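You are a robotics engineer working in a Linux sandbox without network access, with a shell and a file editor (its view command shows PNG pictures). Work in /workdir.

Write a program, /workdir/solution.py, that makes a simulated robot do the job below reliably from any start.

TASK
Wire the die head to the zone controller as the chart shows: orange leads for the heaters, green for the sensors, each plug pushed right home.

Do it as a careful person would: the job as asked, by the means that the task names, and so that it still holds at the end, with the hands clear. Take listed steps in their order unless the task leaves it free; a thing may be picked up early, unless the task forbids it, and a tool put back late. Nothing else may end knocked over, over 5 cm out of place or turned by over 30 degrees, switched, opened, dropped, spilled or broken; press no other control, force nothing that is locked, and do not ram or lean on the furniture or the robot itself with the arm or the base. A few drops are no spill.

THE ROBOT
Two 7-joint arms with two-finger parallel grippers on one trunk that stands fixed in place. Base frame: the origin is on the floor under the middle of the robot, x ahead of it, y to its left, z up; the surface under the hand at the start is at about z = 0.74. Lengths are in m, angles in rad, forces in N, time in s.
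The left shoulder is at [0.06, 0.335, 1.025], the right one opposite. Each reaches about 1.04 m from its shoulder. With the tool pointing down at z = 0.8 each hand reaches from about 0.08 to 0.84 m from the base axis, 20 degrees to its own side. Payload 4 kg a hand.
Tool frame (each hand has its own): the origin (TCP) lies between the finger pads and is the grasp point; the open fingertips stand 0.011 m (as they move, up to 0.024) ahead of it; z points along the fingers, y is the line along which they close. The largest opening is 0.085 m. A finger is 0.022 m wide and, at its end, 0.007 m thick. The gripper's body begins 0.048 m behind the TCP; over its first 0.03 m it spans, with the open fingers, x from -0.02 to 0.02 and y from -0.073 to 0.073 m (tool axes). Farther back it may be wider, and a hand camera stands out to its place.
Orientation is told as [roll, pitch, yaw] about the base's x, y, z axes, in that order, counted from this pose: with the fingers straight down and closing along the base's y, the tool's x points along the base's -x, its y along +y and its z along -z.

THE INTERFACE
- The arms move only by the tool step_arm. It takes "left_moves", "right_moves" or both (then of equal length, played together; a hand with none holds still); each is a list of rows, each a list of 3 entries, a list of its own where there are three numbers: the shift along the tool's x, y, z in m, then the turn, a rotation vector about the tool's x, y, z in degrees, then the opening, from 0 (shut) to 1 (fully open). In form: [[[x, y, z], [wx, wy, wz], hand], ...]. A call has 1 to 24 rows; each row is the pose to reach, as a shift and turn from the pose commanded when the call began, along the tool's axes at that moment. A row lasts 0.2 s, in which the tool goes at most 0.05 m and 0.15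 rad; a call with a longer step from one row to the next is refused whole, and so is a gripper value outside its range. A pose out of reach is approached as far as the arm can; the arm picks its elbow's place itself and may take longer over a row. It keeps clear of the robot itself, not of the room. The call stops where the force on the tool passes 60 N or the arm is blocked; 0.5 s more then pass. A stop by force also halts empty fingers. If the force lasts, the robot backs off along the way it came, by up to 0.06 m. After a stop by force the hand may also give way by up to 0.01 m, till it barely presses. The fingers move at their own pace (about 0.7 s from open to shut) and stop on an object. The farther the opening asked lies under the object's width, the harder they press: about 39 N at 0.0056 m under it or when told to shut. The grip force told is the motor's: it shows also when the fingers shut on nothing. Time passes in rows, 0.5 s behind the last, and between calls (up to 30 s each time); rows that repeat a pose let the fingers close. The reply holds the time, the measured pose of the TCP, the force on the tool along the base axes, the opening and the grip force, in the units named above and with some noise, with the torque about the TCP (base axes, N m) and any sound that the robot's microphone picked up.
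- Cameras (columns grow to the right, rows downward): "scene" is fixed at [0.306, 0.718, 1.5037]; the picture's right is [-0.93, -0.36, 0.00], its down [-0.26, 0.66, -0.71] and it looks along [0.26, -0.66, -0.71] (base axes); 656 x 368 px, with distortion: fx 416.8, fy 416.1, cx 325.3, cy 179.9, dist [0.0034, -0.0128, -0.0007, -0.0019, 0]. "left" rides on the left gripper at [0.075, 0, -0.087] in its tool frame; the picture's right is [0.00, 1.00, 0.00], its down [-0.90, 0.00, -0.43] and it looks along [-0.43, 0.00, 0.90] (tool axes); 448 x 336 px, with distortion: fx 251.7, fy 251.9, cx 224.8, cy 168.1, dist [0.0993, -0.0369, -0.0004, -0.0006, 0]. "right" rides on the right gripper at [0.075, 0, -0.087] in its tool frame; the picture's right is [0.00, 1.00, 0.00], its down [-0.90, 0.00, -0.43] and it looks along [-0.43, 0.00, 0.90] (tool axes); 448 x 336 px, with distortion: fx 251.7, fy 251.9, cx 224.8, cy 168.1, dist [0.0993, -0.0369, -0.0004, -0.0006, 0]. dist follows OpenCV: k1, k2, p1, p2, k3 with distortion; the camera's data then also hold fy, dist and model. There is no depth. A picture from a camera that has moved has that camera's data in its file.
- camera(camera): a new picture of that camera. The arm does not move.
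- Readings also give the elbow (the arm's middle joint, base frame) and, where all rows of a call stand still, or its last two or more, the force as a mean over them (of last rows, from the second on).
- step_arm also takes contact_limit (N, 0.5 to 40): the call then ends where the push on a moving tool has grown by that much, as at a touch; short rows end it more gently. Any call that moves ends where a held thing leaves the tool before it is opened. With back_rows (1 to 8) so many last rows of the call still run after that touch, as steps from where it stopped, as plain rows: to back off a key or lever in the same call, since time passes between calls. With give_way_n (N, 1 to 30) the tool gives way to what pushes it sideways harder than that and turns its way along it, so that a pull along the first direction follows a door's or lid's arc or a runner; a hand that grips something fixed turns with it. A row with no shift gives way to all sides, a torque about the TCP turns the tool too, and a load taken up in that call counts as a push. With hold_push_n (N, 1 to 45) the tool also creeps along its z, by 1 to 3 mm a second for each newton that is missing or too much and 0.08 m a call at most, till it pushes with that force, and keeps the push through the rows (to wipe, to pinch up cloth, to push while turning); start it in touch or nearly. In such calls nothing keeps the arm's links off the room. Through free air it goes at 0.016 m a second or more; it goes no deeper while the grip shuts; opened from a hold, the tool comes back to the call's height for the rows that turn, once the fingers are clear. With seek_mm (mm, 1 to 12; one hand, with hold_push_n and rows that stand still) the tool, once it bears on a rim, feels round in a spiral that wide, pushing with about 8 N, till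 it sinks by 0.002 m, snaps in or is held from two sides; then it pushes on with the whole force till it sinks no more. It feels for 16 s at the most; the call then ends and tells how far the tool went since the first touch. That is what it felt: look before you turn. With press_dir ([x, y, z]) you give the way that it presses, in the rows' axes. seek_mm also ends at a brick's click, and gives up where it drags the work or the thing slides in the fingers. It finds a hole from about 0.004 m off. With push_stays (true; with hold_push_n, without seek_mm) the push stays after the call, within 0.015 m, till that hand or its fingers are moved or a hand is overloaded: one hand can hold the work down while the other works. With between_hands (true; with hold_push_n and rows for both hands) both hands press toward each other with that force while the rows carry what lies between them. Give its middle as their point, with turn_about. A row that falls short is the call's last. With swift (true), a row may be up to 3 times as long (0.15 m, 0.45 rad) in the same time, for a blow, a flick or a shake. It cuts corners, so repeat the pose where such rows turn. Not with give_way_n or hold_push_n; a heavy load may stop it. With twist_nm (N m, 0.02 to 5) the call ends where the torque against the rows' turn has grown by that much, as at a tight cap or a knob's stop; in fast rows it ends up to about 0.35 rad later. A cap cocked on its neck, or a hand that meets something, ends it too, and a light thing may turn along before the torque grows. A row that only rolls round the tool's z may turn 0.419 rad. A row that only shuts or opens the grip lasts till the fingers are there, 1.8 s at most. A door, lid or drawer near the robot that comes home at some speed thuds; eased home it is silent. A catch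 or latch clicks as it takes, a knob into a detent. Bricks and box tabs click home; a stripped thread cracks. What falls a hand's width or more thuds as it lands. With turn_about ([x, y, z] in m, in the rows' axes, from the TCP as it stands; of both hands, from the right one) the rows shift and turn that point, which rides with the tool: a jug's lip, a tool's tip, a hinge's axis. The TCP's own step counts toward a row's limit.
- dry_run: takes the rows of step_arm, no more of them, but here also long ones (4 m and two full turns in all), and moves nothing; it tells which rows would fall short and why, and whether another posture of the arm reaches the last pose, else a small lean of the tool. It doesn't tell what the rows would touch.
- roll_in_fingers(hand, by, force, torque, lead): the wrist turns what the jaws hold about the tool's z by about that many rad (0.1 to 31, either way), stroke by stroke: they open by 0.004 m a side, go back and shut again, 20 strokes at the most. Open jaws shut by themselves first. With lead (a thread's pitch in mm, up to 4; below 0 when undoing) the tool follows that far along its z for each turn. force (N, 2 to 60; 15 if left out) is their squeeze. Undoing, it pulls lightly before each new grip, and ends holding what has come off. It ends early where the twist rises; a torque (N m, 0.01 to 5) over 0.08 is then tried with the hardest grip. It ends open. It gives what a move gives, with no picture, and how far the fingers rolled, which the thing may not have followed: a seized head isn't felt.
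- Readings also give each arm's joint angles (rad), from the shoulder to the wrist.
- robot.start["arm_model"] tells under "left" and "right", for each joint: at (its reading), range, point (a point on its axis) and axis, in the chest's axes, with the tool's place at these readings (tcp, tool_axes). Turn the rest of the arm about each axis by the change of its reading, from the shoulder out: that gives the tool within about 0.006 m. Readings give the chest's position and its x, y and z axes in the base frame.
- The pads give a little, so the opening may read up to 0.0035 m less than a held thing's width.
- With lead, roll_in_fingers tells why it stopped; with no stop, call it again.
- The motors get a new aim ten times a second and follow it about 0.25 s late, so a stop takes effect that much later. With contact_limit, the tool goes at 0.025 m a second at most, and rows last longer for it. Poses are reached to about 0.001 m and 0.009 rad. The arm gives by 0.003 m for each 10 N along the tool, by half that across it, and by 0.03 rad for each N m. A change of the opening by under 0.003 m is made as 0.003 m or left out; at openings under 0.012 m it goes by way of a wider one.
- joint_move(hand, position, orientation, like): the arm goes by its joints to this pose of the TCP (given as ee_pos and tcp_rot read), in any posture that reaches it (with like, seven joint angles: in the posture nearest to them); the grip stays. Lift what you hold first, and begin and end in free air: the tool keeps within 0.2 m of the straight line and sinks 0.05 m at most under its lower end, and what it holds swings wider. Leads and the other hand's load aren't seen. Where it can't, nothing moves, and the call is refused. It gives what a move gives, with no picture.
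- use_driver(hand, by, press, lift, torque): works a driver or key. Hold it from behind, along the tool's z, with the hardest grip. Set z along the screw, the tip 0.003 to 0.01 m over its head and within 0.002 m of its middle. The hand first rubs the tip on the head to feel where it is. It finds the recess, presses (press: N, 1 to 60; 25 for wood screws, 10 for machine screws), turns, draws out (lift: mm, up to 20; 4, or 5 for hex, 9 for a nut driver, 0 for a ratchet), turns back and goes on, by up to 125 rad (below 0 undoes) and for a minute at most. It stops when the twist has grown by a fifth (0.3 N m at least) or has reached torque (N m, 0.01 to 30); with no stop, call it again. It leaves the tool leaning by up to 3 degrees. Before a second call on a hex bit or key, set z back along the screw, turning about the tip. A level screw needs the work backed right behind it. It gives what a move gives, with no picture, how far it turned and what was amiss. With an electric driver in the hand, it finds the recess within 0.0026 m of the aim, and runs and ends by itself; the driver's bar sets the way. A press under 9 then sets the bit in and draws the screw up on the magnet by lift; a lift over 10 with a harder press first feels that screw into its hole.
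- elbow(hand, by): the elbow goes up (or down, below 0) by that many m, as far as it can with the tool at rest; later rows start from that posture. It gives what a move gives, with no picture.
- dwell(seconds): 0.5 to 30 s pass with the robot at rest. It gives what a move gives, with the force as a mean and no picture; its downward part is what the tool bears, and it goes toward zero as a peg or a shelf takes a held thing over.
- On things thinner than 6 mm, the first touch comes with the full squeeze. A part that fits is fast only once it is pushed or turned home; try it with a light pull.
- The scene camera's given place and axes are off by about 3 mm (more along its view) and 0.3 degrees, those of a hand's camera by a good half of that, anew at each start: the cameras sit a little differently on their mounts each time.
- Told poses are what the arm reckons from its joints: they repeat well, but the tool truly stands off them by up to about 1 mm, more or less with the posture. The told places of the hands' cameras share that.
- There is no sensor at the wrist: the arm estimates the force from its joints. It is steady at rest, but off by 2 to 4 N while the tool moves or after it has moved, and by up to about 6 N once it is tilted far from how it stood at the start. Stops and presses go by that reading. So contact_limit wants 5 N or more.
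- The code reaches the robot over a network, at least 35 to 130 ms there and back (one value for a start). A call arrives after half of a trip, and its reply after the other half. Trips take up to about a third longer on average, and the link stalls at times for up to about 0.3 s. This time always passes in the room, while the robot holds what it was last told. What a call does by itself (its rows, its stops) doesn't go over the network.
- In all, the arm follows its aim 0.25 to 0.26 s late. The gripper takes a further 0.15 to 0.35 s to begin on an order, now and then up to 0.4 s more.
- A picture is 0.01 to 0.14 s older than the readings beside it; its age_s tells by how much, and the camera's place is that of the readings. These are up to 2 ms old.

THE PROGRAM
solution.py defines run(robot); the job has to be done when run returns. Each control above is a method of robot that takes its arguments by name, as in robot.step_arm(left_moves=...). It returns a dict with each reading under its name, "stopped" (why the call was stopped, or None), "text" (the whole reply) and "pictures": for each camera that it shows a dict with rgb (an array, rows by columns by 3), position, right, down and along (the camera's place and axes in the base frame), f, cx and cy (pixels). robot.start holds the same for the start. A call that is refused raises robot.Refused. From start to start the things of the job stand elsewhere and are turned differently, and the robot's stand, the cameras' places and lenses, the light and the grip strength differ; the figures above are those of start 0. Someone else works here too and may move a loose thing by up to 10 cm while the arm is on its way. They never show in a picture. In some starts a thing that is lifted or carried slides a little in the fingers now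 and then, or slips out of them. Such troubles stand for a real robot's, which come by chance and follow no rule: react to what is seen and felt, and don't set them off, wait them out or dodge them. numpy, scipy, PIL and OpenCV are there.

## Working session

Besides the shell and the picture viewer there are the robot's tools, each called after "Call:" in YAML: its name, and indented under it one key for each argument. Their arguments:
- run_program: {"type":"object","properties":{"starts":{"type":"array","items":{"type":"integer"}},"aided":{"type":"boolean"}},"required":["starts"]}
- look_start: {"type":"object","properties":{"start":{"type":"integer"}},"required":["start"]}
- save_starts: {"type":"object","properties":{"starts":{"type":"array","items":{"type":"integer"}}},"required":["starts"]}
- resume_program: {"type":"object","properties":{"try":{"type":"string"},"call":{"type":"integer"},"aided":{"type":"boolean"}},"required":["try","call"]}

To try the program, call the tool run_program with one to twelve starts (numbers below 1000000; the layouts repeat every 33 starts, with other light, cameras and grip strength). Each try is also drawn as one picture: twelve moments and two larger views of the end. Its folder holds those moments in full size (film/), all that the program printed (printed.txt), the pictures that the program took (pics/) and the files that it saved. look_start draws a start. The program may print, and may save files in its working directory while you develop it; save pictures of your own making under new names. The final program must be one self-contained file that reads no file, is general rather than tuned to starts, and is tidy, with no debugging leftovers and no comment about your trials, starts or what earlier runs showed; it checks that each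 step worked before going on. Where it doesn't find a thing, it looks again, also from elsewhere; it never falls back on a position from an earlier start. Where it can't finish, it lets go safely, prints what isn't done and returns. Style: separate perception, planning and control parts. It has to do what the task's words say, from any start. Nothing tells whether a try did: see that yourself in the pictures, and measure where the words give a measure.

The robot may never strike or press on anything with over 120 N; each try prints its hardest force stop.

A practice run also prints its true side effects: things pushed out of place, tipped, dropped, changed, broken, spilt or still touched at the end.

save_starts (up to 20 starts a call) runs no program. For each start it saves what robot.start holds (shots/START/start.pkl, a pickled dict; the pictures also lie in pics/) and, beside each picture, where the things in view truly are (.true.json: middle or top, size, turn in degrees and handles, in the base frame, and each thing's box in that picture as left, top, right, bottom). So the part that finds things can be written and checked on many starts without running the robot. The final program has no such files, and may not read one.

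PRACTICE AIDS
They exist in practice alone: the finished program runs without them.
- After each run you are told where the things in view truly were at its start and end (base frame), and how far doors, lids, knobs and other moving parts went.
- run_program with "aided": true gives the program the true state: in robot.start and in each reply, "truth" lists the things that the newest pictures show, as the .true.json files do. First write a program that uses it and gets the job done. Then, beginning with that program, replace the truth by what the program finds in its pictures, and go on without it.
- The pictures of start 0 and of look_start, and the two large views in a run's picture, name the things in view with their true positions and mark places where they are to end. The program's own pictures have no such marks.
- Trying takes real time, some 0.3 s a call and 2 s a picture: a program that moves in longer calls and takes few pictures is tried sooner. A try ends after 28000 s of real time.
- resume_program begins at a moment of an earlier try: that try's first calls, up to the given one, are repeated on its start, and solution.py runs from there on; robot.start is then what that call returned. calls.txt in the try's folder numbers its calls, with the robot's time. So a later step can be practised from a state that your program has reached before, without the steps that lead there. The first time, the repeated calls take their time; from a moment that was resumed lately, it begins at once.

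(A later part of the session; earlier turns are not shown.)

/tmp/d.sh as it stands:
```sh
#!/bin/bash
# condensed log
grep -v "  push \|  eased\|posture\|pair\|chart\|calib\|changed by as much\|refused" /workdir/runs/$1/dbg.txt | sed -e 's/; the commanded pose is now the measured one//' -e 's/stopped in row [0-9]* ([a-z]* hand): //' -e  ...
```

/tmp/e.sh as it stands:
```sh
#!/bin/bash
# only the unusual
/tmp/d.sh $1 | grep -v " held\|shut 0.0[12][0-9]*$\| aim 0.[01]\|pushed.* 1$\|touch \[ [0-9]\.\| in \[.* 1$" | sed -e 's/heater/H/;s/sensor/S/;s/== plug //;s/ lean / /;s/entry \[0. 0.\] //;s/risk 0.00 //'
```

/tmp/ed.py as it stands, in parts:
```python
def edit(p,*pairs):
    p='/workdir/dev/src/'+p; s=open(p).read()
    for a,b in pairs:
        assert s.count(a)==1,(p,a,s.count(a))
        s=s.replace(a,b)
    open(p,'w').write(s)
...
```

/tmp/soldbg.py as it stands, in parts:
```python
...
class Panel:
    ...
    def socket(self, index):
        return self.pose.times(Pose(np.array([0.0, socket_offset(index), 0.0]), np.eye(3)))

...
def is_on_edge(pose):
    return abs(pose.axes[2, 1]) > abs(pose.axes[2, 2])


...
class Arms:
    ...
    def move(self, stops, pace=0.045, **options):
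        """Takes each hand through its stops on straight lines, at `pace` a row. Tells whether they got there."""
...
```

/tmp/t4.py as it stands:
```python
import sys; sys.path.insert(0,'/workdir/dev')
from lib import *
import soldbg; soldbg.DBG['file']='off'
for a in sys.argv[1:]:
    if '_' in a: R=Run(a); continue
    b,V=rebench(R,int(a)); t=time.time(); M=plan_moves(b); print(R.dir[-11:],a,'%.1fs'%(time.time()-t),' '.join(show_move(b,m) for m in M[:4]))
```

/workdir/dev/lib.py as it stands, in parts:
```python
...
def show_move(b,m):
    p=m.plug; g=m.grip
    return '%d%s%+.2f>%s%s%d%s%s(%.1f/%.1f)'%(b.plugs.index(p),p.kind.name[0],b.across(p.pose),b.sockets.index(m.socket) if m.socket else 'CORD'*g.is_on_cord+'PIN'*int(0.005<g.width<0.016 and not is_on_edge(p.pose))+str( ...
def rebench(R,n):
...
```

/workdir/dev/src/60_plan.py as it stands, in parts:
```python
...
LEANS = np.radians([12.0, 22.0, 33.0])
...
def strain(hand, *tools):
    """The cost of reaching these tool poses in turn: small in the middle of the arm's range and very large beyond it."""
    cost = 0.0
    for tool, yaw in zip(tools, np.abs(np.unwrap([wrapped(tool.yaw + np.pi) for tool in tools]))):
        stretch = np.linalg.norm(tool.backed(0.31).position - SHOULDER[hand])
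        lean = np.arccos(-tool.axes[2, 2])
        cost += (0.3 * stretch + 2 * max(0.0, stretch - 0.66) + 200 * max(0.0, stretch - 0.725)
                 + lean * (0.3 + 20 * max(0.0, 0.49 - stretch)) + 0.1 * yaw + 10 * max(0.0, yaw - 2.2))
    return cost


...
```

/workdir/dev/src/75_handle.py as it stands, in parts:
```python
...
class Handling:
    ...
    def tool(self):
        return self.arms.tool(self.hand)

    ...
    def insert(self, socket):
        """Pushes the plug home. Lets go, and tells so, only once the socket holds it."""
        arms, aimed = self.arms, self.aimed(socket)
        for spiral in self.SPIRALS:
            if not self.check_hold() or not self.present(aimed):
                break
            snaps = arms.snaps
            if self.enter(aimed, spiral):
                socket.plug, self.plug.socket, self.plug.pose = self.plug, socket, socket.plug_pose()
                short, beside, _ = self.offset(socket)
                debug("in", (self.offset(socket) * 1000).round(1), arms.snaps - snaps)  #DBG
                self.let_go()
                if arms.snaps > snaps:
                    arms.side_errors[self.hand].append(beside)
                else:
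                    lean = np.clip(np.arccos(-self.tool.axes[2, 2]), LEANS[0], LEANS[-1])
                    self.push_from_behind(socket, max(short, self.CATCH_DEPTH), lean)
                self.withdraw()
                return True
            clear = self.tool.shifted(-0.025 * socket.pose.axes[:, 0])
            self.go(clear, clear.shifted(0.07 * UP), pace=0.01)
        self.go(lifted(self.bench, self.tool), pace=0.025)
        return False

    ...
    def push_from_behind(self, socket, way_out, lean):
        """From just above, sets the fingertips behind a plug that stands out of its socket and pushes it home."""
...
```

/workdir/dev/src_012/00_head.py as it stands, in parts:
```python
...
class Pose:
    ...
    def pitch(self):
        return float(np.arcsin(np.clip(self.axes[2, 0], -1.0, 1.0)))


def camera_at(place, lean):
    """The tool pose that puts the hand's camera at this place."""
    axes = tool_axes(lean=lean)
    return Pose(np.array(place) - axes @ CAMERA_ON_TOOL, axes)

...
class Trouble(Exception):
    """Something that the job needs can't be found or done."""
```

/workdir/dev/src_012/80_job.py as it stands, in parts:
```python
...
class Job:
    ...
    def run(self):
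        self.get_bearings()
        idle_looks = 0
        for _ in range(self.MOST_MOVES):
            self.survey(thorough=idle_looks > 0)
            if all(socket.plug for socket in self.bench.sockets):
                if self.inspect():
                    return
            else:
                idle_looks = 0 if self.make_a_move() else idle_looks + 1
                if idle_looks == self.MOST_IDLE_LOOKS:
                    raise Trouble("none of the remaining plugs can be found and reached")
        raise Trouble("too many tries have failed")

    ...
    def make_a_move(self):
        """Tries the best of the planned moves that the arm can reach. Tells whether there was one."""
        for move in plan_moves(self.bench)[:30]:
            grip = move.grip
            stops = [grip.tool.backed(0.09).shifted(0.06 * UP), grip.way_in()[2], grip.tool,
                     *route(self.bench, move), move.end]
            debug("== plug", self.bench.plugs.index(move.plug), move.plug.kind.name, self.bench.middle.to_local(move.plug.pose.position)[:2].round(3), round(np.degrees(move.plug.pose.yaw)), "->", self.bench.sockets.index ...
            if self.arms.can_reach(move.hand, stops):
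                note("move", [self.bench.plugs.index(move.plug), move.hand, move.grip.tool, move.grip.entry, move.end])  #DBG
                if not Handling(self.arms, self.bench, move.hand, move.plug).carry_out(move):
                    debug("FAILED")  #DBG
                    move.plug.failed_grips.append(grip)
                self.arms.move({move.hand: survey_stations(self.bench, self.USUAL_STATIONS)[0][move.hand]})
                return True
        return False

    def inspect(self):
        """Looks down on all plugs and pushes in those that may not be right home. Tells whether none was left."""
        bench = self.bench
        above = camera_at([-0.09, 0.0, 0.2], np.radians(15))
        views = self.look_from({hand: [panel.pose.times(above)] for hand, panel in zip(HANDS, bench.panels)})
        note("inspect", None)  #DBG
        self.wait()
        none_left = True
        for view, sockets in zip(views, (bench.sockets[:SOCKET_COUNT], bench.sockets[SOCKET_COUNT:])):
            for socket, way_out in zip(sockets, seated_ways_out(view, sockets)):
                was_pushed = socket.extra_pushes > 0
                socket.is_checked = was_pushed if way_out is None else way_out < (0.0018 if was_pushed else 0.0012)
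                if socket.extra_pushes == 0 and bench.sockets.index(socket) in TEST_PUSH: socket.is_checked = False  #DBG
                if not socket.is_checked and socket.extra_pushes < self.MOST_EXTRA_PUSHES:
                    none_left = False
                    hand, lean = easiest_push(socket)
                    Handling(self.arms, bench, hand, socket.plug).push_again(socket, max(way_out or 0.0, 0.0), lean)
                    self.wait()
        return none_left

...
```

```bash
cd /workdir; /tmp/e.sh 014_start7 | cut -c1-130; cat > /tmp/p5.py <<'E'
import sys; sys.path.insert(0,'/tmp')
from ed import *
edit('00_head.py',('''        return float(np.arcsin(np.clip(self.axes[2, 0], -1.0, 1.0)))
''','''        return float(np.arcsin(np.clip(self.axes[2, 0], -1.0, 1.0)))

    @property
    def lean(self):
        """How far a tool's fingers are from pointing straight down."""
        return float(np.arccos(np.clip(-self.axes[2, 2], -1.0, 1.0)))
'''))
edit('60_plan.py',('''        lean = np.arccos(-tool.axes[2, 2])
''',''),('+ lean * (0.3 + 20','+ tool.lean * (0.3 + 20'))
edit('75_handle.py',('''                    lean = np.clip(np.arccos(-self.tool.axes[2, 2]), LEANS[0], LEANS[-1])
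                    self.push_from_behind(socket, max(short, self.CATCH_DEPTH), lean)
''','''                    self.push_from_behind(socket, max(short, self.CATCH_DEPTH), max(self.tool.lean, LEANS[0]))
'''))
edit('80_job.py',('''            if all(socket.plug for socket in self.bench.sockets):
                if self.inspect():
                    return
            else:
                idle_looks = 0 if self.make_a_move() else idle_looks + 1
                if idle_looks == self.MOST_IDLE_LOOKS:
                    raise Trouble("none of the remaining plugs can be found and reached")
''','''            if idle_looks < self.MOST_IDLE_LOOKS and not all(socket.plug for socket in self.bench.sockets):
                idle_looks = 0 if self.make_a_move() else idle_looks + 1
            elif self.inspect():
                return
'''),('''                if not socket.is_checked and socket.extra_pushes < self.MOST_EXTRA_PUSHES:
''','''                if socket.plug and not socket.is_checked and socket.extra_pushes < self.MOST_EXTRA_PUSHES:
'''),('round(np.degrees(np.arccos(-move.grip.tool.axes[2, 2])))','round(np.degrees(move.grip.tool.lean))'),
('"CORD" * move.grip.is_on_cord, "risk','"CORD" * move.grip.is_on_cord + "PIN" * int(0.005 < move.grip.width < 0.016 and not is_on_edge(move.plug.pose)), "risk'))
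E
python3 /tmp/p5.py; sed -i 's/round(np.degrees(np.arccos(-g.tool.axes\[2,2\])))/round(np.degrees(g.tool.lean))/' dev/lib.py; python3 dev/build.py; python3 /tmp/t4.py 012_start19 31 012_start7 75 012_start5 217; cp -r dev/src dev/src_015
```

```text
#9 9 S [-0.151 0.108] 57 -> [-0.224 0.15 ] left 0 entry [ 0. -25.] risk 0.53 cost -0.52
#37 moved 2 [-0.15 0.07] [-0.13 0.087 ] 27 0.03 
#37 moved 7 [-0.14 0.20] [-0.15 0.18] 53 0.052 
#37 moved 9 [-0.25 0.15] [-0.24 0.15] 43 0.06 
#37 2 H [-0.134 0.087] 27 -> 4 left 12 cost -2.93
#73 11 S [-0.104 -0.124] 7 -> 9 right 12 cost 0.46
#88 touch [10.7 -0.7 -0.2] [-2. -1. 1.]
#109 10 S [-0.114 -0.039] 6 -> 1 left 12 cost -3.04
#125 touch [13. -0.1 -0.4] [-1. 0. 0.]
#126 SEEK 5 [ 5.7 -0.3 -0.8] 0
#145 moved 9 [-0.22 0.16] [-0.23 0.17] 71 0.04 
#145 9 S [-0.231 0.177] 71 -> 7 right 12 entry [ 0. 45.] risk 0.32 cost 1.26
#186 7 S [-0.154 0.187] 62 -> 3 left 12 entry [35. 0.] risk 0.18 cost -2.44
1909 lines
012_start19 31 1.6s 10s+0.18>7r12(0.0/0.5) 10s+0.18>7r22(0.0/0.6) 10s+0.18>7l12(0.0/0.6) 10s+0.18>7l22(0.0/0.9)
/012_start7 75 12.1s 9s+0.16>PIN[-0.19  0.21]l0(0.3/-0.8) 9s+0.16>PIN[-0.12  0.27]l0(0.3/0.1) 9s+0.16>PIN[-0.24  0.2 ]l0R(0.3/0.4) 9s+0.16>PIN[-0.19  0.21]l0(0.3/0.7)
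/012_start5 217 0.2s 0h+0.12>0r33e0,-25(0.4/-2.1) 0h+0.12>0l33e0,-25(0.4/-1.6) 1h+0.36>2l12(0.0/0.5) 1h+0.36>2l22(0.0/0.7)
```

Call:
run_program:
  starts: [0,1,10,11,12,15,16,17,40,52,39,35]
  aided: true

```text
start 0: the program ran to its end; ended at 823 s after 578 calls; force stops 0; side effects: none; picture: runs/015_start0/film.png
truly, at the start (base frame, m): orange heater lead middle [0.517, 0.403, 0.743]; orange heater plug middle [0.67, 0.4, 0.749], turned -108.0 degrees; orange heater plug middle [0.644, 0.317, 0.749], turned -108.0 degrees; green sensor lead middle [0.471, 0.169, 0.743]; green sensor plug middle [0.619, 0.209, 0.747], turned -91.0 degrees; green sensor plug middle [0.618, 0.123, 0.747], turned -91.0 degrees; orange heater lead middle [0.45, -0.009, 0.743]; orange heater plug middle [0.588, 0.063, 0.749], turned -79.0 degrees; orange heater plug middle [0.6, -0.023, 0.749], turned -86.0 degrees; green sensor lead middle [0.413, -0.084, 0.743]; green sensor plug middle [0.564, -0.085, 0.747], turned -101.0 degrees; green sensor plug middle [0.545, -0.167, 0.747], turned -107.0 degrees; orange heater lead middle [0.448, -0.298, 0.743]; orange heater plug middle [0.579, -0.218, 0.749], turned -75.0 degrees; orange heater plug middle [0.601, -0.301, 0.749], turned -75.0 degrees; green sensor lead middle [0.464, -0.455, 0.743]
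truly, at the end (base frame, m): orange heater lead middle [0.539, 0.022, 0.765]; orange heater plug middle [0.652, -0.095, 0.79], turned -90.0 degrees; orange heater plug middle [0.652, 0.133, 0.79], turned -90.0 degrees; green sensor lead middle [0.555, -0.029, 0.77]; green sensor plug middle [0.652, 0.179, 0.79], turned -90.0 degrees; green sensor plug middle [0.652, -0.233, 0.79], turned -90.0 degrees; orange heater lead middle [0.557, 0.018, 0.764]; orange heater plug middle [0.652, 0.225, 0.79], turned -90.0 degrees; orange heater plug middle [0.652, -0.187, 0.79], turned -90.0 degrees; green sensor lead middle [0.517, -0.025, 0.758]; green sensor plug middle [0.652, 0.087, 0.79], turned -90.0 degrees; green sensor plug middle [0.652, -0.141, 0.79], turned -90.0 degrees; orange heater lead middle [0.53, -0.12, 0.761]; orange heater plug middle [0.652, 0.041, 0.79], turned -90.0 degrees; orange heater plug middle [0.652, -0.279, 0.79], turned -90.0 degrees; green sensor lead middle [0.53, -0.162, 0.762]
fails 0 shifts 3 extra pushes 1
All plugs are home.

start 1: the program ran to its end; ended at 656 s after 499 calls; force stops 0; side effects: none; picture: runs/015_start1/film.png
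truly, at the start (base frame, m): orange heater lead middle [0.569, 0.528, 0.743]; orange heater plug middle [0.717, 0.489, 0.749], turned -121.0 degrees; orange heater plug middle [0.672, 0.415, 0.749], turned -121.0 degrees; green sensor lead middle [0.437, 0.238, 0.743]; green sensor plug middle [0.579, 0.299, 0.747], turned -83.0 degrees; green sensor plug middle [0.589, 0.214, 0.747], turned -83.0 degrees; orange heater lead middle [0.488, -0.004, 0.743]; orange heater plug middle [0.578, 0.115, 0.749], turned -57.0 degrees; orange heater plug middle [0.626, 0.042, 0.749], turned -57.0 degrees; green sensor lead middle [0.329, 0.057, 0.74]; green sensor plug middle [0.472, 0.113, 0.747], turned -85.0 degrees; green sensor plug middle [0.48, 0.028, 0.747], turned -85.0 degrees; orange heater lead middle [0.437, -0.122, 0.743]; orange heater plug middle [0.59, -0.136, 0.749], turned -112.0 degrees; orange heater plug middle [0.558, -0.216, 0.749], turned -112.0 degrees; green sensor lead middle [0.603, -0.428, 0.743]
truly, at the end (base frame, m): orange heater lead middle [0.539, 0.122, 0.764]; orange heater plug middle [0.652, 0.005, 0.79], turned -90.0 degrees; orange heater plug middle [0.652, 0.233, 0.79], turned -90.0 degrees; green sensor lead middle [0.559, 0.075, 0.762]; green sensor plug middle [0.652, 0.279, 0.79], turned -90.0 degrees; green sensor plug middle [0.652, -0.133, 0.79], turned -90.0 degrees; orange heater lead middle [0.558, 0.116, 0.759]; orange heater plug middle [0.652, 0.325, 0.79], turned -90.0 degrees; orange heater plug middle [0.652, -0.087, 0.79], turned -90.0 degrees; green sensor lead middle [0.516, 0.07, 0.761]; green sensor plug middle [0.652, 0.187, 0.79], turned -90.0 degrees; green sensor plug middle [0.652, -0.041, 0.79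], turned -90.0 degrees; orange heater lead middle [0.529, -0.019, 0.764]; orange heater plug middle [0.652, 0.141, 0.79], turned -90.0 degrees; orange heater plug middle [0.652, -0.179, 0.79], turned -90.0 degrees; green sensor lead middle [0.542, -0.065, 0.776]
fails 0 shifts 0 extra pushes 1
All plugs are home.

start 10: the program ran to its end; ended at 802 s after 606 calls; force stops 0; side effects: none; picture: runs/015_start10/film.png
truly, at the start (base frame, m): orange heater lead middle [0.492, 0.246, 0.744]; orange heater plug middle [0.604, 0.36, 0.749], turned -59.0 degrees; orange heater plug middle [0.635, 0.279, 0.749], turned -65.0 degrees; green sensor lead middle [0.52, 0.139, 0.744]; green sensor plug middle [0.66, 0.199, 0.747], turned -83.0 degrees; green sensor plug middle [0.672, 0.114, 0.747], turned -84.0 degrees; orange heater lead middle [0.458, 0.004, 0.743]; orange heater plug middle [0.605, 0.051, 0.749], turned -90.0 degrees; orange heater plug middle [0.606, -0.035, 0.749], turned -90.0 degrees; green sensor lead middle [0.497, -0.045, 0.743]; green sensor plug middle [0.644, -0.086, 0.747], turned -120.0 degrees; green sensor plug middle [0.6, -0.16, 0.747], turned -120.0 degrees; orange heater lead middle [0.517, -0.342, 0.743]; orange heater plug middle [0.65, -0.265, 0.749], turned -76.0 degrees; green sensor lead middle [0.376, -0.441, 0.74]; green sensor plug middle [0.502, -0.353, 0.747], turned -70.0 degrees
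truly, at the end (base frame, m): orange heater lead middle [0.612, 0.025, 0.782]; orange heater plug middle [0.702, 0.133, 0.79], turned -89.0 degrees; orange heater plug middle [0.702, -0.095, 0.79], turned -90.0 degrees; green sensor lead middle [0.615, -0.034, 0.772]; green sensor plug middle [0.703, 0.179, 0.79], turned -90.0 degrees; green sensor plug middle [0.702, -0.233, 0.79], turned -90.0 degrees; orange heater lead middle [0.615, 0.019, 0.761]; orange heater plug middle [0.702, 0.225, 0.79], turned -90.0 degrees; orange heater plug middle [0.702, -0.187, 0.79], turned -90.0 degrees; green sensor lead middle [0.575, -0.044, 0.758]; green sensor plug middle [0.703, 0.087, 0.79], turned -90.0 degrees; green sensor plug middle [0.702, -0.141, 0.79], turned -90.0 degrees; orange heater lead middle [0.581, -0.113, 0.76]; orange heater plug middle [0.702, 0.041, 0.79], turned -90.0 degrees; orange heater plug middle [0.702, -0.279, 0.79], turned -90.0 degrees; green sensor lead middle [0.58, -0.166, 0.761]
fails 0 shifts 5 extra pushes 0
All plugs are home.

start 11: the program ran to its end; ended at 1138 s after 808 calls; force stops 0; side effects: none; picture: runs/015_start11/film.png
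truly, at the start (base frame, m): orange heater lead middle [0.481, 0.327, 0.744]; orange heater plug middle [0.622, 0.321, 0.749], turned -98.0 degrees; orange heater plug middle [0.61, 0.234, 0.749], turned -98.0 degrees; green sensor lead middle [0.416, 0.149, 0.743]; green sensor plug middle [0.532, 0.255, 0.747], turned -60.0 degrees; green sensor plug middle [0.564, 0.174, 0.747], turned -70.0 degrees; orange heater lead middle [0.4, 0.05, 0.743]; orange heater plug middle [0.541, 0.112, 0.749], turned -83.0 degrees; orange heater plug middle [0.552, 0.024, 0.749], turned -83.0 degrees; green sensor lead middle [0.458, -0.092, 0.743]; green sensor plug middle [0.595, -0.021, 0.747], turned -79.0 degrees; green sensor plug middle [0.611, -0.106, 0.747], turned -79.0 degrees; orange heater lead middle [0.42, -0.263, 0.743]; orange heater plug middle [0.529, -0.153, 0.749], turned -62.0 degrees; orange heater plug middle [0.567, -0.23, 0.749], turned -63.0 degrees; green sensor lead middle [0.481, -0.319, 0.743]
truly, at the end (base frame, m): orange heater lead middle [0.563, 0.071, 0.772]; orange heater plug middle [0.652, 0.275, 0.79], turned -90.0 degrees; orange heater plug middle [0.651, -0.137, 0.79], turned -92.0 degrees; green sensor lead middle [0.557, 0.028, 0.777]; green sensor plug middle [0.653, 0.229, 0.79], turned -90.0 degrees; green sensor plug middle [0.652, -0.183, 0.79], turned -90.0 degrees; orange heater lead middle [0.52, 0.079, 0.757]; orange heater plug middle [0.652, 0.183, 0.79], turned -90.0 degrees; orange heater plug middle [0.652, -0.045, 0.79], turned -90.0 degrees; green sensor lead middle [0.538, -0.098, 0.761]; green sensor plug middle [0.652, 0.045, 0.79], turned -90.0 degrees; green sensor plug middle [0.652, -0.275, 0.79],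 turned -91.0 degrees; orange heater lead middle [0.535, -0.06, 0.76]; orange heater plug middle [0.652, 0.091, 0.79], turned -90.0 degrees; orange heater plug middle [0.652, -0.228, 0.79], turned -92.0 degrees; green sensor lead middle [0.549, -0.013, 0.769]
fails 3 shifts 7 extra pushes 1
All plugs are home.

start 12: the program ran to its end; ended at 910 s after 671 calls; force stops 0; side effects: none; picture: runs/015_start12/film.png
truly, at the start (base frame, m): orange heater lead middle [0.46, 0.372, 0.743]; orange heater plug middle [0.613, 0.362, 0.749], turned -110.0 degrees; orange heater plug middle [0.583, 0.281, 0.749], turned -110.0 degrees; green sensor lead middle [0.471, 0.143, 0.743]; green sensor plug middle [0.613, 0.202, 0.747], turned -84.0 degrees; green sensor plug middle [0.623, 0.116, 0.747], turned -84.0 degrees; orange heater lead middle [0.428, -0.023, 0.743]; orange heater plug middle [0.551, 0.069, 0.749], turned -70.0 degrees; orange heater plug middle [0.582, -0.012, 0.749], turned -70.0 degrees; green sensor lead middle [0.431, -0.134, 0.743]; green sensor plug middle [0.577, -0.084, 0.747], turned -87.0 degrees; green sensor plug middle [0.581, -0.17, 0.747], turned -87.0 degrees; orange heater lead middle [0.376, -0.289, 0.743]; orange heater plug middle [0.5, -0.199, 0.749], turned -70.0 degrees; orange heater plug middle [0.529, -0.28, 0.749], turned -70.0 degrees; green sensor lead middle [0.49, -0.468, 0.743]
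truly, at the end (base frame, m): orange heater lead middle [0.537, 0.023, 0.765]; orange heater plug middle [0.652, -0.095, 0.79], turned -90.0 degrees; orange heater plug middle [0.652, 0.133, 0.79], turned -90.0 degrees; green sensor lead middle [0.557, -0.028, 0.767]; green sensor plug middle [0.652, 0.178, 0.79], turned -89.0 degrees; green sensor plug middle [0.652, -0.233, 0.79], turned -91.0 degrees; orange heater lead middle [0.569, 0.024, 0.769]; orange heater plug middle [0.652, 0.225, 0.79], turned -90.0 degrees; orange heater plug middle [0.651, -0.187, 0.789], turned -91.0 degrees; green sensor lead middle [0.541, 0.004, 0.758]; green sensor plug middle [0.652, 0.087, 0.79], turned -90.0 degrees; green sensor plug middle [0.652, -0.141, 0.79], turned -90.0 degrees; orange heater lead middle [0.529, -0.12, 0.761]; orange heater plug middle [0.652, 0.041, 0.79], turned -90.0 degrees; orange heater plug middle [0.652, -0.279, 0.79], turned -90.0 degrees; green sensor lead middle [0.53, -0.166, 0.762]
fails 1 shifts 4 extra pushes 1
All plugs are home.

start 15: the program ran to its end; ended at 622 s after 478 calls; force stops 0; side effects: none; picture: runs/015_start15/film.png
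truly, at the start (base frame, m): orange heater lead middle [0.408, 0.305, 0.744]; orange heater plug middle [0.531, 0.4, 0.749], turned -67.0 degrees; orange heater plug middle [0.56, 0.316, 0.749], turned -69.0 degrees; green sensor lead middle [0.403, 0.202, 0.743]; green sensor plug middle [0.54, 0.257, 0.747], turned -86.0 degrees; green sensor plug middle [0.559, 0.174, 0.747], turned -85.0 degrees; orange heater lead middle [0.431, 0.086, 0.743]; orange heater plug middle [0.584, 0.108, 0.749], turned -95.0 degrees; orange heater plug middle [0.57, 0.023, 0.749], turned -101.0 degrees; green sensor lead middle [0.374, -0.017, 0.743]; green sensor plug middle [0.523, -0.025, 0.747], turned -105.0 degrees; green sensor plug middle [0.503, -0.108, 0.747], turned -112.0 degrees; orange heater lead middle [0.461, -0.201, 0.743]; orange heater plug middle [0.609, -0.16, 0.749], turned -91.0 degrees; orange heater plug middle [0.608, -0.246, 0.749], turned -91.0 degrees; green sensor lead middle [0.392, -0.368, 0.743]
truly, at the end (base frame, m): orange heater lead middle [0.562, 0.067, 0.776]; orange heater plug middle [0.652, -0.137, 0.79], turned -90.0 degrees; orange heater plug middle [0.652, 0.275, 0.79], turned -90.0 degrees; green sensor lead middle [0.555, 0.025, 0.771]; green sensor plug middle [0.653, 0.229, 0.79], turned -90.0 degrees; green sensor plug middle [0.652, -0.183, 0.79], turned -90.0 degrees; orange heater lead middle [0.516, 0.064, 0.76]; orange heater plug middle [0.652, 0.183, 0.79], turned -90.0 degrees; orange heater plug middle [0.652, -0.045, 0.79], turned -90.0 degrees; green sensor lead middle [0.518, 0.026, 0.757]; green sensor plug middle [0.653, 0.137, 0.79], turned -90.0 degrees; green sensor plug middle [0.652, -0.091, 0.79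], turned -90.0 degrees; orange heater lead middle [0.529, -0.07, 0.762]; orange heater plug middle [0.652, 0.091, 0.79], turned -90.0 degrees; orange heater plug middle [0.652, -0.229, 0.79], turned -90.0 degrees; green sensor lead middle [0.54, -0.116, 0.778]
fails 0 shifts 0 extra pushes 0
All plugs are home.

start 16: the program ran to its end; ended at 1569 s after 1013 calls; force stops 0; side effects: none; picture: runs/015_start16/film.png
truly, at the start (base frame, m): orange heater lead middle [0.471, 0.408, 0.743]; orange heater plug middle [0.604, 0.484, 0.749], turned -77.0 degrees; orange heater plug middle [0.624, 0.399, 0.749], turned -77.0 degrees; green sensor lead middle [0.469, 0.269, 0.743]; green sensor plug middle [0.621, 0.294, 0.747], turned -97.0 degrees; green sensor plug middle [0.611, 0.209, 0.747], turned -97.0 degrees; orange heater lead middle [0.457, 0.076, 0.744]; orange heater plug middle [0.587, 0.152, 0.749], turned -79.0 degrees; orange heater plug middle [0.604, 0.066, 0.749], turned -79.0 degrees; green sensor lead middle [0.357, 0.1, 0.742]; green sensor plug middle [0.508, 0.133, 0.747], turned -94.0 degrees; green sensor plug middle [0.502, 0.047, 0.747], turned -94.0 degrees; orange heater lead middle [0.425, -0.117, 0.743]; orange heater plug middle [0.577, -0.095, 0.749], turned -98.0 degrees; orange heater plug middle [0.564, -0.18, 0.749], turned -98.0 degrees; green sensor lead middle [0.384, -0.241, 0.743]
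truly, at the end (base frame, m): orange heater lead middle [0.595, 0.139, 0.792]; orange heater plug middle [0.65, -0.087, 0.79], turned -91.0 degrees; orange heater plug middle [0.65, 0.325, 0.789], turned -90.0 degrees; green sensor lead middle [0.516, 0.082, 0.758]; green sensor plug middle [0.651, 0.186, 0.79], turned -87.0 degrees; green sensor plug middle [0.65, -0.04, 0.79], turned -94.0 degrees; orange heater lead middle [0.482, 0.138, 0.753]; orange heater plug middle [0.652, 0.141, 0.79], turned -90.0 degrees; orange heater plug middle [0.581, 0.047, 0.749], turned -105.0 degrees; green sensor lead middle [0.517, 0.127, 0.766]; green sensor plug middle [0.651, 0.277, 0.79], turned -84.0 degrees; green sensor plug middle [0.612, -0.016, 0.78], turned -114.0 degrees; orange heater lead middle [0.52, 0.092, 0.765]; orange heater plug middle [0.649, 0.233, 0.79], turned -89.0 degrees; orange heater plug middle [0.652, 0.005, 0.79], turned -90.0 degrees; green sensor lead middle [0.544, -0.066, 0.776]
Stopped: too many tries have failed
fails 11 shifts 9 extra pushes 1
Not done: sensor socket 2 of the die head is empty; heater socket 3 of the die head is empty

start 17: the program ran to its end; ended at 1065 s after 729 calls; force stops 0; side effects: none; picture: runs/015_start17/film.png
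truly, at the start (base frame, m): orange heater lead middle [0.47, 0.325, 0.743]; orange heater plug middle [0.622, 0.346, 0.749], turned -99.0 degrees; orange heater plug middle [0.609, 0.26, 0.749], turned -99.0 degrees; green sensor lead middle [0.515, 0.179, 0.743]; green sensor plug middle [0.666, 0.209, 0.747], turned -95.0 degrees; green sensor plug middle [0.659, 0.123, 0.747], turned -95.0 degrees; orange heater lead middle [0.504, 0.054, 0.743]; orange heater plug middle [0.656, 0.074, 0.749], turned -99.0 degrees; orange heater plug middle [0.643, -0.011, 0.749], turned -99.0 degrees; green sensor lead middle [0.47, -0.095, 0.743]; green sensor plug middle [0.622, -0.074, 0.747], turned -99.0 degrees; green sensor plug middle [0.609, -0.159, 0.747], turned -99.0 degrees; orange heater lead middle [0.528, -0.328, 0.744]; orange heater plug middle [0.66, -0.257, 0.749], turned -83.0 degrees; orange heater plug middle [0.671, -0.343, 0.749], turned -83.0 degrees; green sensor lead middle [0.445, -0.362, 0.743]
truly, at the end (base frame, m): orange heater lead middle [0.566, 0.022, 0.76]; orange heater plug middle [0.702, 0.133, 0.79], turned -90.0 degrees; orange heater plug middle [0.702, -0.095, 0.79], turned -90.0 degrees; green sensor lead middle [0.608, -0.026, 0.763]; green sensor plug middle [0.703, 0.179, 0.79], turned -90.0 degrees; green sensor plug middle [0.702, -0.233, 0.79], turned -90.0 degrees; orange heater lead middle [0.605, 0.017, 0.769]; orange heater plug middle [0.702, 0.225, 0.79], turned -90.0 degrees; orange heater plug middle [0.702, -0.187, 0.79], turned -90.0 degrees; green sensor lead middle [0.598, 0.004, 0.778]; green sensor plug middle [0.702, 0.087, 0.79], turned -90.0 degrees; green sensor plug middle [0.702, -0.141, 0.79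], turned -90.0 degrees; orange heater lead middle [0.583, -0.125, 0.761]; orange heater plug middle [0.702, 0.041, 0.79], turned -90.0 degrees; orange heater plug middle [0.702, -0.279, 0.79], turned -90.0 degrees; green sensor lead middle [0.579, -0.165, 0.764]
fails 4 shifts 2 extra pushes 2
All plugs are home.

start 40: the program ran to its end; ended at 784 s after 577 calls; force stops 0; side effects: none; picture: runs/015_start40/film.png
truly, at the start (base frame, m): orange heater lead middle [0.518, 0.422, 0.743]; orange heater plug middle [0.642, 0.513, 0.749], turned -70.0 degrees; orange heater plug middle [0.671, 0.432, 0.749], turned -70.0 degrees; green sensor lead middle [0.416, 0.229, 0.743]; green sensor plug middle [0.564, 0.296, 0.747], turned -78.0 degrees; green sensor plug middle [0.56, 0.208, 0.747], turned -82.0 degrees; orange heater lead middle [0.397, 0.133, 0.743]; orange heater plug middle [0.536, 0.166, 0.749], turned -98.0 degrees; orange heater plug middle [0.551, 0.08, 0.749], turned -95.0 degrees; green sensor lead middle [0.411, -0.047, 0.743]; green sensor plug middle [0.552, 0.012, 0.747], turned -83.0 degrees; green sensor plug middle [0.562, -0.073, 0.747], turned -83.0 degrees; orange heater lead middle [0.395, -0.206, 0.743]; orange heater plug middle [0.533, -0.141, 0.749], turned -81.0 degrees; orange heater plug middle [0.547, -0.226, 0.749], turned -81.0 degrees; green sensor lead middle [0.458, -0.326, 0.743]
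truly, at the end (base frame, m): orange heater lead middle [0.562, 0.12, 0.773]; orange heater plug middle [0.652, -0.087, 0.79], turned -90.0 degrees; orange heater plug middle [0.652, 0.325, 0.79], turned -90.0 degrees; green sensor lead middle [0.52, 0.073, 0.757]; green sensor plug middle [0.652, 0.187, 0.79], turned -90.0 degrees; green sensor plug middle [0.651, -0.04, 0.79], turned -93.0 degrees; orange heater lead middle [0.555, -0.02, 0.764]; orange heater plug middle [0.652, 0.141, 0.79], turned -90.0 degrees; orange heater plug middle [0.652, -0.179, 0.79], turned -90.0 degrees; green sensor lead middle [0.56, 0.066, 0.767]; green sensor plug middle [0.653, 0.279, 0.79], turned -90.0 degrees; green sensor plug middle [0.652, -0.133, 0.79], turned -90.0 degrees; orange heater lead middle [0.54, 0.112, 0.764]; orange heater plug middle [0.652, 0.005, 0.79], turned -90.0 degrees; orange heater plug middle [0.652, 0.233, 0.79], turned -90.0 degrees; green sensor lead middle [0.543, -0.065, 0.775]
fails 2 shifts 3 extra pushes 0
All plugs are home.

start 52: the program ran to its end; ended at 652 s after 508 calls; force stops 0; side effects: none; picture: runs/015_start52/film.png
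truly, at the start (base frame, m): orange heater lead middle [0.521, 0.437, 0.743]; orange heater plug middle [0.671, 0.406, 0.749], turned -118.0 degrees; orange heater plug middle [0.63, 0.329, 0.749], turned -118.0 degrees; green sensor lead middle [0.44, 0.162, 0.743]; green sensor plug middle [0.585, 0.213, 0.747], turned -87.0 degrees; green sensor plug middle [0.59, 0.127, 0.747], turned -87.0 degrees; orange heater lead middle [0.473, -0.031, 0.746]; orange heater plug middle [0.616, 0.018, 0.749], turned -89.0 degrees; orange heater plug middle [0.617, -0.068, 0.749], turned -89.0 degrees; green sensor lead middle [0.371, -0.004, 0.742]; green sensor plug middle [0.522, 0.024, 0.747], turned -95.0 degrees; green sensor plug middle [0.514, -0.061, 0.747], turned -95.0 degrees; orange heater lead middle [0.45, -0.341, 0.743]; orange heater plug middle [0.563, -0.236, 0.749], turned -63.0 degrees; orange heater plug middle [0.6, -0.314, 0.749], turned -67.0 degrees; green sensor lead middle [0.399, -0.444, 0.744]
truly, at the end (base frame, m): orange heater lead middle [0.56, 0.019, 0.772]; orange heater plug middle [0.652, -0.187, 0.79], turned -90.0 degrees; orange heater plug middle [0.652, 0.225, 0.79], turned -90.0 degrees; green sensor lead middle [0.527, -0.04, 0.758]; green sensor plug middle [0.652, 0.087, 0.79], turned -90.0 degrees; green sensor plug middle [0.652, -0.141, 0.79], turned -90.0 degrees; orange heater lead middle [0.529, -0.016, 0.761]; orange heater plug middle [0.652, 0.133, 0.79], turned -90.0 degrees; orange heater plug middle [0.652, -0.095, 0.79], turned -90.0 degrees; green sensor lead middle [0.557, -0.027, 0.77]; green sensor plug middle [0.652, 0.179, 0.79], turned -90.0 degrees; green sensor plug middle [0.652, -0.233, 0.79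], turned -90.0 degrees; orange heater lead middle [0.528, -0.115, 0.767]; orange heater plug middle [0.652, 0.041, 0.79], turned -90.0 degrees; orange heater plug middle [0.652, -0.279, 0.79], turned -90.0 degrees; green sensor lead middle [0.544, -0.165, 0.777]
fails 0 shifts 1 extra pushes 0
All plugs are home.

start 39: the program ran to its end; ended at 1024 s after 731 calls; force stops 0; side effects: none; picture: runs/015_start39/film.png
truly, at the start (base frame, m): orange heater lead middle [0.463, 0.37, 0.743]; orange heater plug middle [0.616, 0.381, 0.749], turned -103.0 degrees; orange heater plug middle [0.597, 0.296, 0.749], turned -103.0 degrees; green sensor lead middle [0.313, 0.19, 0.743]; green sensor plug middle [0.467, 0.19, 0.747], turned -106.0 degrees; green sensor plug middle [0.443, 0.108, 0.747], turned -106.0 degrees; orange heater lead middle [0.365, 0.046, 0.743]; orange heater plug middle [0.515, 0.059, 0.749], turned -100.0 degrees; orange heater plug middle [0.503, -0.026, 0.749], turned -95.0 degrees; green sensor lead middle [0.289, -0.054, 0.743]; green sensor plug middle [0.43, 0.008, 0.747], turned -85.0 degrees; green sensor plug middle [0.44, -0.078, 0.747], turned -82.0 degrees; orange heater lead middle [0.317, -0.313, 0.743]; orange heater plug middle [0.424, -0.204, 0.749], turned -61.0 degrees; orange heater plug middle [0.467, -0.279, 0.749], turned -61.0 degrees; green sensor lead middle [0.475, -0.444, 0.743]
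truly, at the end (base frame, m): orange heater lead middle [0.431, 0.024, 0.773]; orange heater plug middle [0.552, -0.095, 0.79], turned -90.0 degrees; orange heater plug middle [0.552, 0.133, 0.79], turned -90.0 degrees; green sensor lead middle [0.454, -0.022, 0.764]; green sensor plug middle [0.552, 0.179, 0.79], turned -90.0 degrees; green sensor plug middle [0.551, -0.232, 0.79], turned -95.0 degrees; orange heater lead middle [0.456, 0.018, 0.766]; orange heater plug middle [0.552, 0.225, 0.79], turned -90.0 degrees; orange heater plug middle [0.552, -0.187, 0.79], turned -90.0 degrees; green sensor lead middle [0.418, -0.028, 0.757]; green sensor plug middle [0.552, 0.087, 0.79], turned -90.0 degrees; green sensor plug middle [0.552, -0.141, 0.79], turned -90.0 degrees; orange heater lead middle [0.429, -0.12, 0.762]; orange heater plug middle [0.552, 0.041, 0.79], turned -90.0 degrees; orange heater plug middle [0.552, -0.279, 0.79], turned -90.0 degrees; green sensor lead middle [0.44, -0.165, 0.777]
fails 2 shifts 6 extra pushes 2
All plugs are home.

start 35: the program ran to its end; ended at 709 s after 550 calls; force stops 0; side effects: none; picture: runs/015_start35/film.png
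truly, at the start (base frame, m): orange heater lead middle [0.474, 0.328, 0.743]; orange heater plug middle [0.608, 0.402, 0.749], turned -77.0 degrees; orange heater plug middle [0.627, 0.318, 0.749], turned -77.0 degrees; green sensor lead middle [0.433, 0.175, 0.743]; green sensor plug middle [0.582, 0.215, 0.747], turned -91.0 degrees; green sensor plug middle [0.58, 0.129, 0.747], turned -91.0 degrees; orange heater lead middle [0.435, 0.055, 0.743]; orange heater plug middle [0.587, 0.079, 0.749], turned -97.0 degrees; orange heater plug middle [0.576, -0.007, 0.749], turned -97.0 degrees; green sensor lead middle [0.417, -0.168, 0.743]; green sensor plug middle [0.545, -0.082, 0.747], turned -72.0 degrees; green sensor plug middle [0.571, -0.164, 0.747], turned -72.0 degrees; orange heater lead middle [0.424, -0.275, 0.743]; orange heater plug middle [0.568, -0.222, 0.749], turned -86.0 degrees; orange heater plug middle [0.574, -0.308, 0.749], turned -86.0 degrees; green sensor lead middle [0.489, -0.474, 0.743]
truly, at the end (base frame, m): orange heater lead middle [0.559, 0.02, 0.767]; orange heater plug middle [0.652, -0.095, 0.79], turned -90.0 degrees; orange heater plug middle [0.652, 0.133, 0.79], turned -90.0 degrees; green sensor lead middle [0.558, -0.03, 0.768]; green sensor plug middle [0.652, 0.179, 0.79], turned -90.0 degrees; green sensor plug middle [0.652, -0.233, 0.79], turned -90.0 degrees; orange heater lead middle [0.559, 0.022, 0.766]; orange heater plug middle [0.652, 0.225, 0.79], turned -89.0 degrees; orange heater plug middle [0.652, -0.187, 0.79], turned -90.0 degrees; green sensor lead middle [0.518, -0.034, 0.758]; green sensor plug middle [0.652, 0.087, 0.79], turned -90.0 degrees; green sensor plug middle [0.652, -0.141, 0.79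], turned -90.0 degrees; orange heater lead middle [0.529, -0.119, 0.763]; orange heater plug middle [0.652, 0.041, 0.79], turned -90.0 degrees; orange heater plug middle [0.652, -0.279, 0.79], turned -90.0 degrees; green sensor lead middle [0.53, -0.164, 0.763]
fails 0 shifts 2 extra pushes 1
All plugs are home.
```

```bash
cd /workdir; /tmp/e.sh 015_start16 | grep -v "touch\|pushed\|WIGGLE" | cut -c1-120; python3 /tmp/mos.py 015_start16 31,66,100,135,170 0.0016
```

```text
#31 10 S [-0.054 0.158] -6 -> 7 left 12 cost 0.48
#65 in [ 7.3 -0.7 -1.1] 0
#69 THUMB S socket 1 of the die head 7.3 [-0. -0.2 0.3] 0.0109
#91 9 S [-0.042 0.241] 42 -> 3 left 22 entry [-30. 0.] risk 0.15 cost -2.58
#112 SEEK 5 [ 6.1 -1. -1.2] 0
#139 1 H [-0.088 -0.145] -7 -> 2 left 12 cost 1.29
#174 0 H [-0.099 -0.225] -69 -> 6 right 12 cost -2.91
#211 6 S [-0.158 0.083] -4 -> 1 left 12 entry [ 0. -25.] risk 1.47 cost 3.62
#223 TUG [-0.5 1.3 0.4]
#224 TUG [-0.5 -1. -4.7]
#225 TUG [ 0.3 0. -4.9]
#228 FAILED
#238 moved 6 [-0.15 0.08] [-0.14 0.06] -9 0.09 
#238 11 S [-0.164 -0.003] -6 -> 9 right 12 risk 2.00 cost 4.64
#251 TUG [ 0.1 5.4 -0.7]
#252 TUG [ 1.6 6.5 -2.2]
#257 FAILED
#267 11 S [-0.162 -0.002] 5 -> [-0.317 -0.103] left 3 CORD risk 1.00 cost 4.72
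#274 shut 0.0028
#276 TUG [4.2 0.9 0.2]
#277 TUG [ 3.6 1.8 -0.2]
#278 TUG [3.2 1.9 0.7]
#281 FAILED
#291 moved 11 [-0.162 -0.00] [-0.18 -0.016 ] 16 0.08 
#291 2 H [-0.04 0.348] 13 -> 0 left 12 cost 3.24
#327 3 H [-0.06 0.433] 13 -> 8 left 12 cost -2.97
#364 6 S [-0.147 0.064] 17 -> [-0.246 -0.121] left 3 entry [-60. 0.] CORD risk 0.59 cost 4.65
#371 shut 0.0
#387 moved 6 [-0.14 -0.046 ] [-0.14 0.07] 22 0.12 
#387 11 S [-0.183 -0.016] 16 -> [-0.296 -0.109] left 3 CORD risk 1.13 cost 5.53
#394 shut 0.0028
#397 TUG [ 1.3 1. -1.1]
#398 TUG [ 1.3 1.6 -1.6]
#399 TUG [ 0.3 3.2 -1.8]
#404 FAILED
#415 moved 11 [-0.18 -0.01] [-0.19 -0.02] 16 0.11 
#415 11 S [-0.194 -0.028] 16 -> 9 right 12 risk 2.00 cost 7.19
#430 TUG [-3.5 5.4 -6.9]
#435 FAILED
#445 6 S [-0.147 0.065] 12 -> 1 left 12 risk 2.00 cost 4.79
#454 ~ step_arm None thud
#456 CORRECT 9.1
#459 TUG [-1.2 2.6 -7.4]
#463 FAILED
#473 moved 4 [-0.07 0.09] [-0.07 0.12] 36 0.15 
#473 moved 6 [-0.146 0.06] [-0.12 0.06] 15 0.08 
#473 moved 11 [-0.18 -0.02] [-0.17 -0.02] 17 0.11 
#473 6 S [-0.127 0.066] 15 -> [-0.084 0.24 ] left 0 entry [ 0. -25.] PIN risk 1.63 cost 5.53
#501 moved 6 [-0.11 0.24] [-0.10 0.22] 61 0.05 
#501 6 S [-0.105 0.229] 61 -> 1 left 22 risk 1.00 cost 3.31
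#539 11 S [-0.173 -0.031] 27 -> 9 right 12 risk 2.00 cost 1.79
#552 TUG [ 1.2 4.3 -1.8]
#553 TUG [ 0.6 5.6 -2.9]
#559 FAILED
#560 ~ step_arm None pop
#570 EMPTY H socket 1 of the die head [(0.11194803), (0.0)]
#570 moved 0 [-0.01 -0.045 ] [-0.15 -0.06] -41 0.12 
#570 moved 11 [-0.17 -0.03] [-0.16 -0.02] 15 0.09 
#570 0 H [-0.153 -0.067] -41 -> [-0.154 -0.12 ] right 0 entry [ 0. -25.] PIN risk 0.71 cost -1.10
#579 shut 0.0087
#598 0 H [-0.182 -0.112] -44 -> 6 right 12 cost -2.96
#634 11 S [-0.16 -0.028] 20 -> [-0.084 -0.12 ] right 0 PIN risk 2.30 cost 3.20
#637 aim 0.28 0.3 1 [-0.1 2.3 3.7] yaw -4 tilt 89
#642 shut 0.004
#644 FAILED
#654 11 S [-0.156 -0.032] 17 -> 9 left 33 risk 1.45 cost 2.95
#657 aim 0.39 1.2 3 [-0.9 -1.6 5.7] yaw 1 tilt 87
#664 FAILED
#674 11 S [-0.155 -0.031] 17 -> [-0.239 0.098] right 3 CORD risk 1.00 cost 3.47
#681 shut 0.0031
#696 moved 11 [-0.157 0.00] [-0.16 -0.02] -15 0.11 
#696 7 S [-0.129 -0.307] -23 -> 11 right 12 cost 3.64
#733 8 S [-0.161 -0.386] -22 -> 5 left 22 cost -2.78
#769 11 S [-0.161 -0.023] -14 -> [-0.315 0.157] right 3 CORD risk 1.00 cost 4.05
#776 shut 0.0028
#791 moved 11 [-0.19 0.12] [-0.21 0.00] -157 0.205 
#791 11 S [-0.215 0.009] -157 -> [-0.168 0.287] left 3 entry [-45. 0.] CORD risk 0.22 cost 3.17
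#799 shut 0.0025
#815 moved 11 [-0.19 0.17] [-0.20 0.15] -141 0.06 
#815 11 S [-0.205 0.156] -141 -> [-0.102 0.409] left 3 CORD cost 2.12
#822 shut 0.0028
#837 moved 11 [-0.15 0.34] [-0.15 0.29] 48 0.09 
#837 11 S [-0.155 0.293] 48 -> [-0.119 0.09 ] left 0 PIN risk 0.30 cost 1.77
#863 11 S [-0.145 0.09 ] 5 -> 9 right 12 risk 1.00 cost 0.39
#910 4 H [-0.072 0.132] -16 -> [-0.265 0.178] left 3 CORD cost 2.03
#918 shut 0.0031
#933 moved 4 [-0.18 0.15] [-0.17 0.16] 0 0.03 
#933 4 H [-0.178 0.169] 0 -> 4 right 12 cost 0.64
#972 5 H [-0.062 0.008] -4 -> [-0.294 -0.105] left 3 CORD risk 1.00 cost 1.05
#979 shut 0.0031
#981 TUG [2.4 2. 0.8]
#982 TUG [3.5 2.9 1.2]
#983 TUG [3.8 3.5 0.9]
#987 FAILED
#988 ~ step_arm None pop
#998 EMPTY S socket 2 of the die head [(0.0), (0.0), (0.0), (0.0)]
#998 moved 5 [-0.06 0.00] [-0.08 -0.00] -18 0.14 
#998 moved 11 [-0.01 -0.183 ] [-0.05 -0.05] -8 0.101 UP 50 4
#998 11 S [-0.06 -0.059] -8 -> 9 right 26 entry [20. 0.] risk 0.10 cost -1.32
#1001 aim 0.52 3.0 1 [-0.2 -1.3 -1.1] yaw 9 tilt 106
#1006 shut 0.0
#1008 FAILED
```

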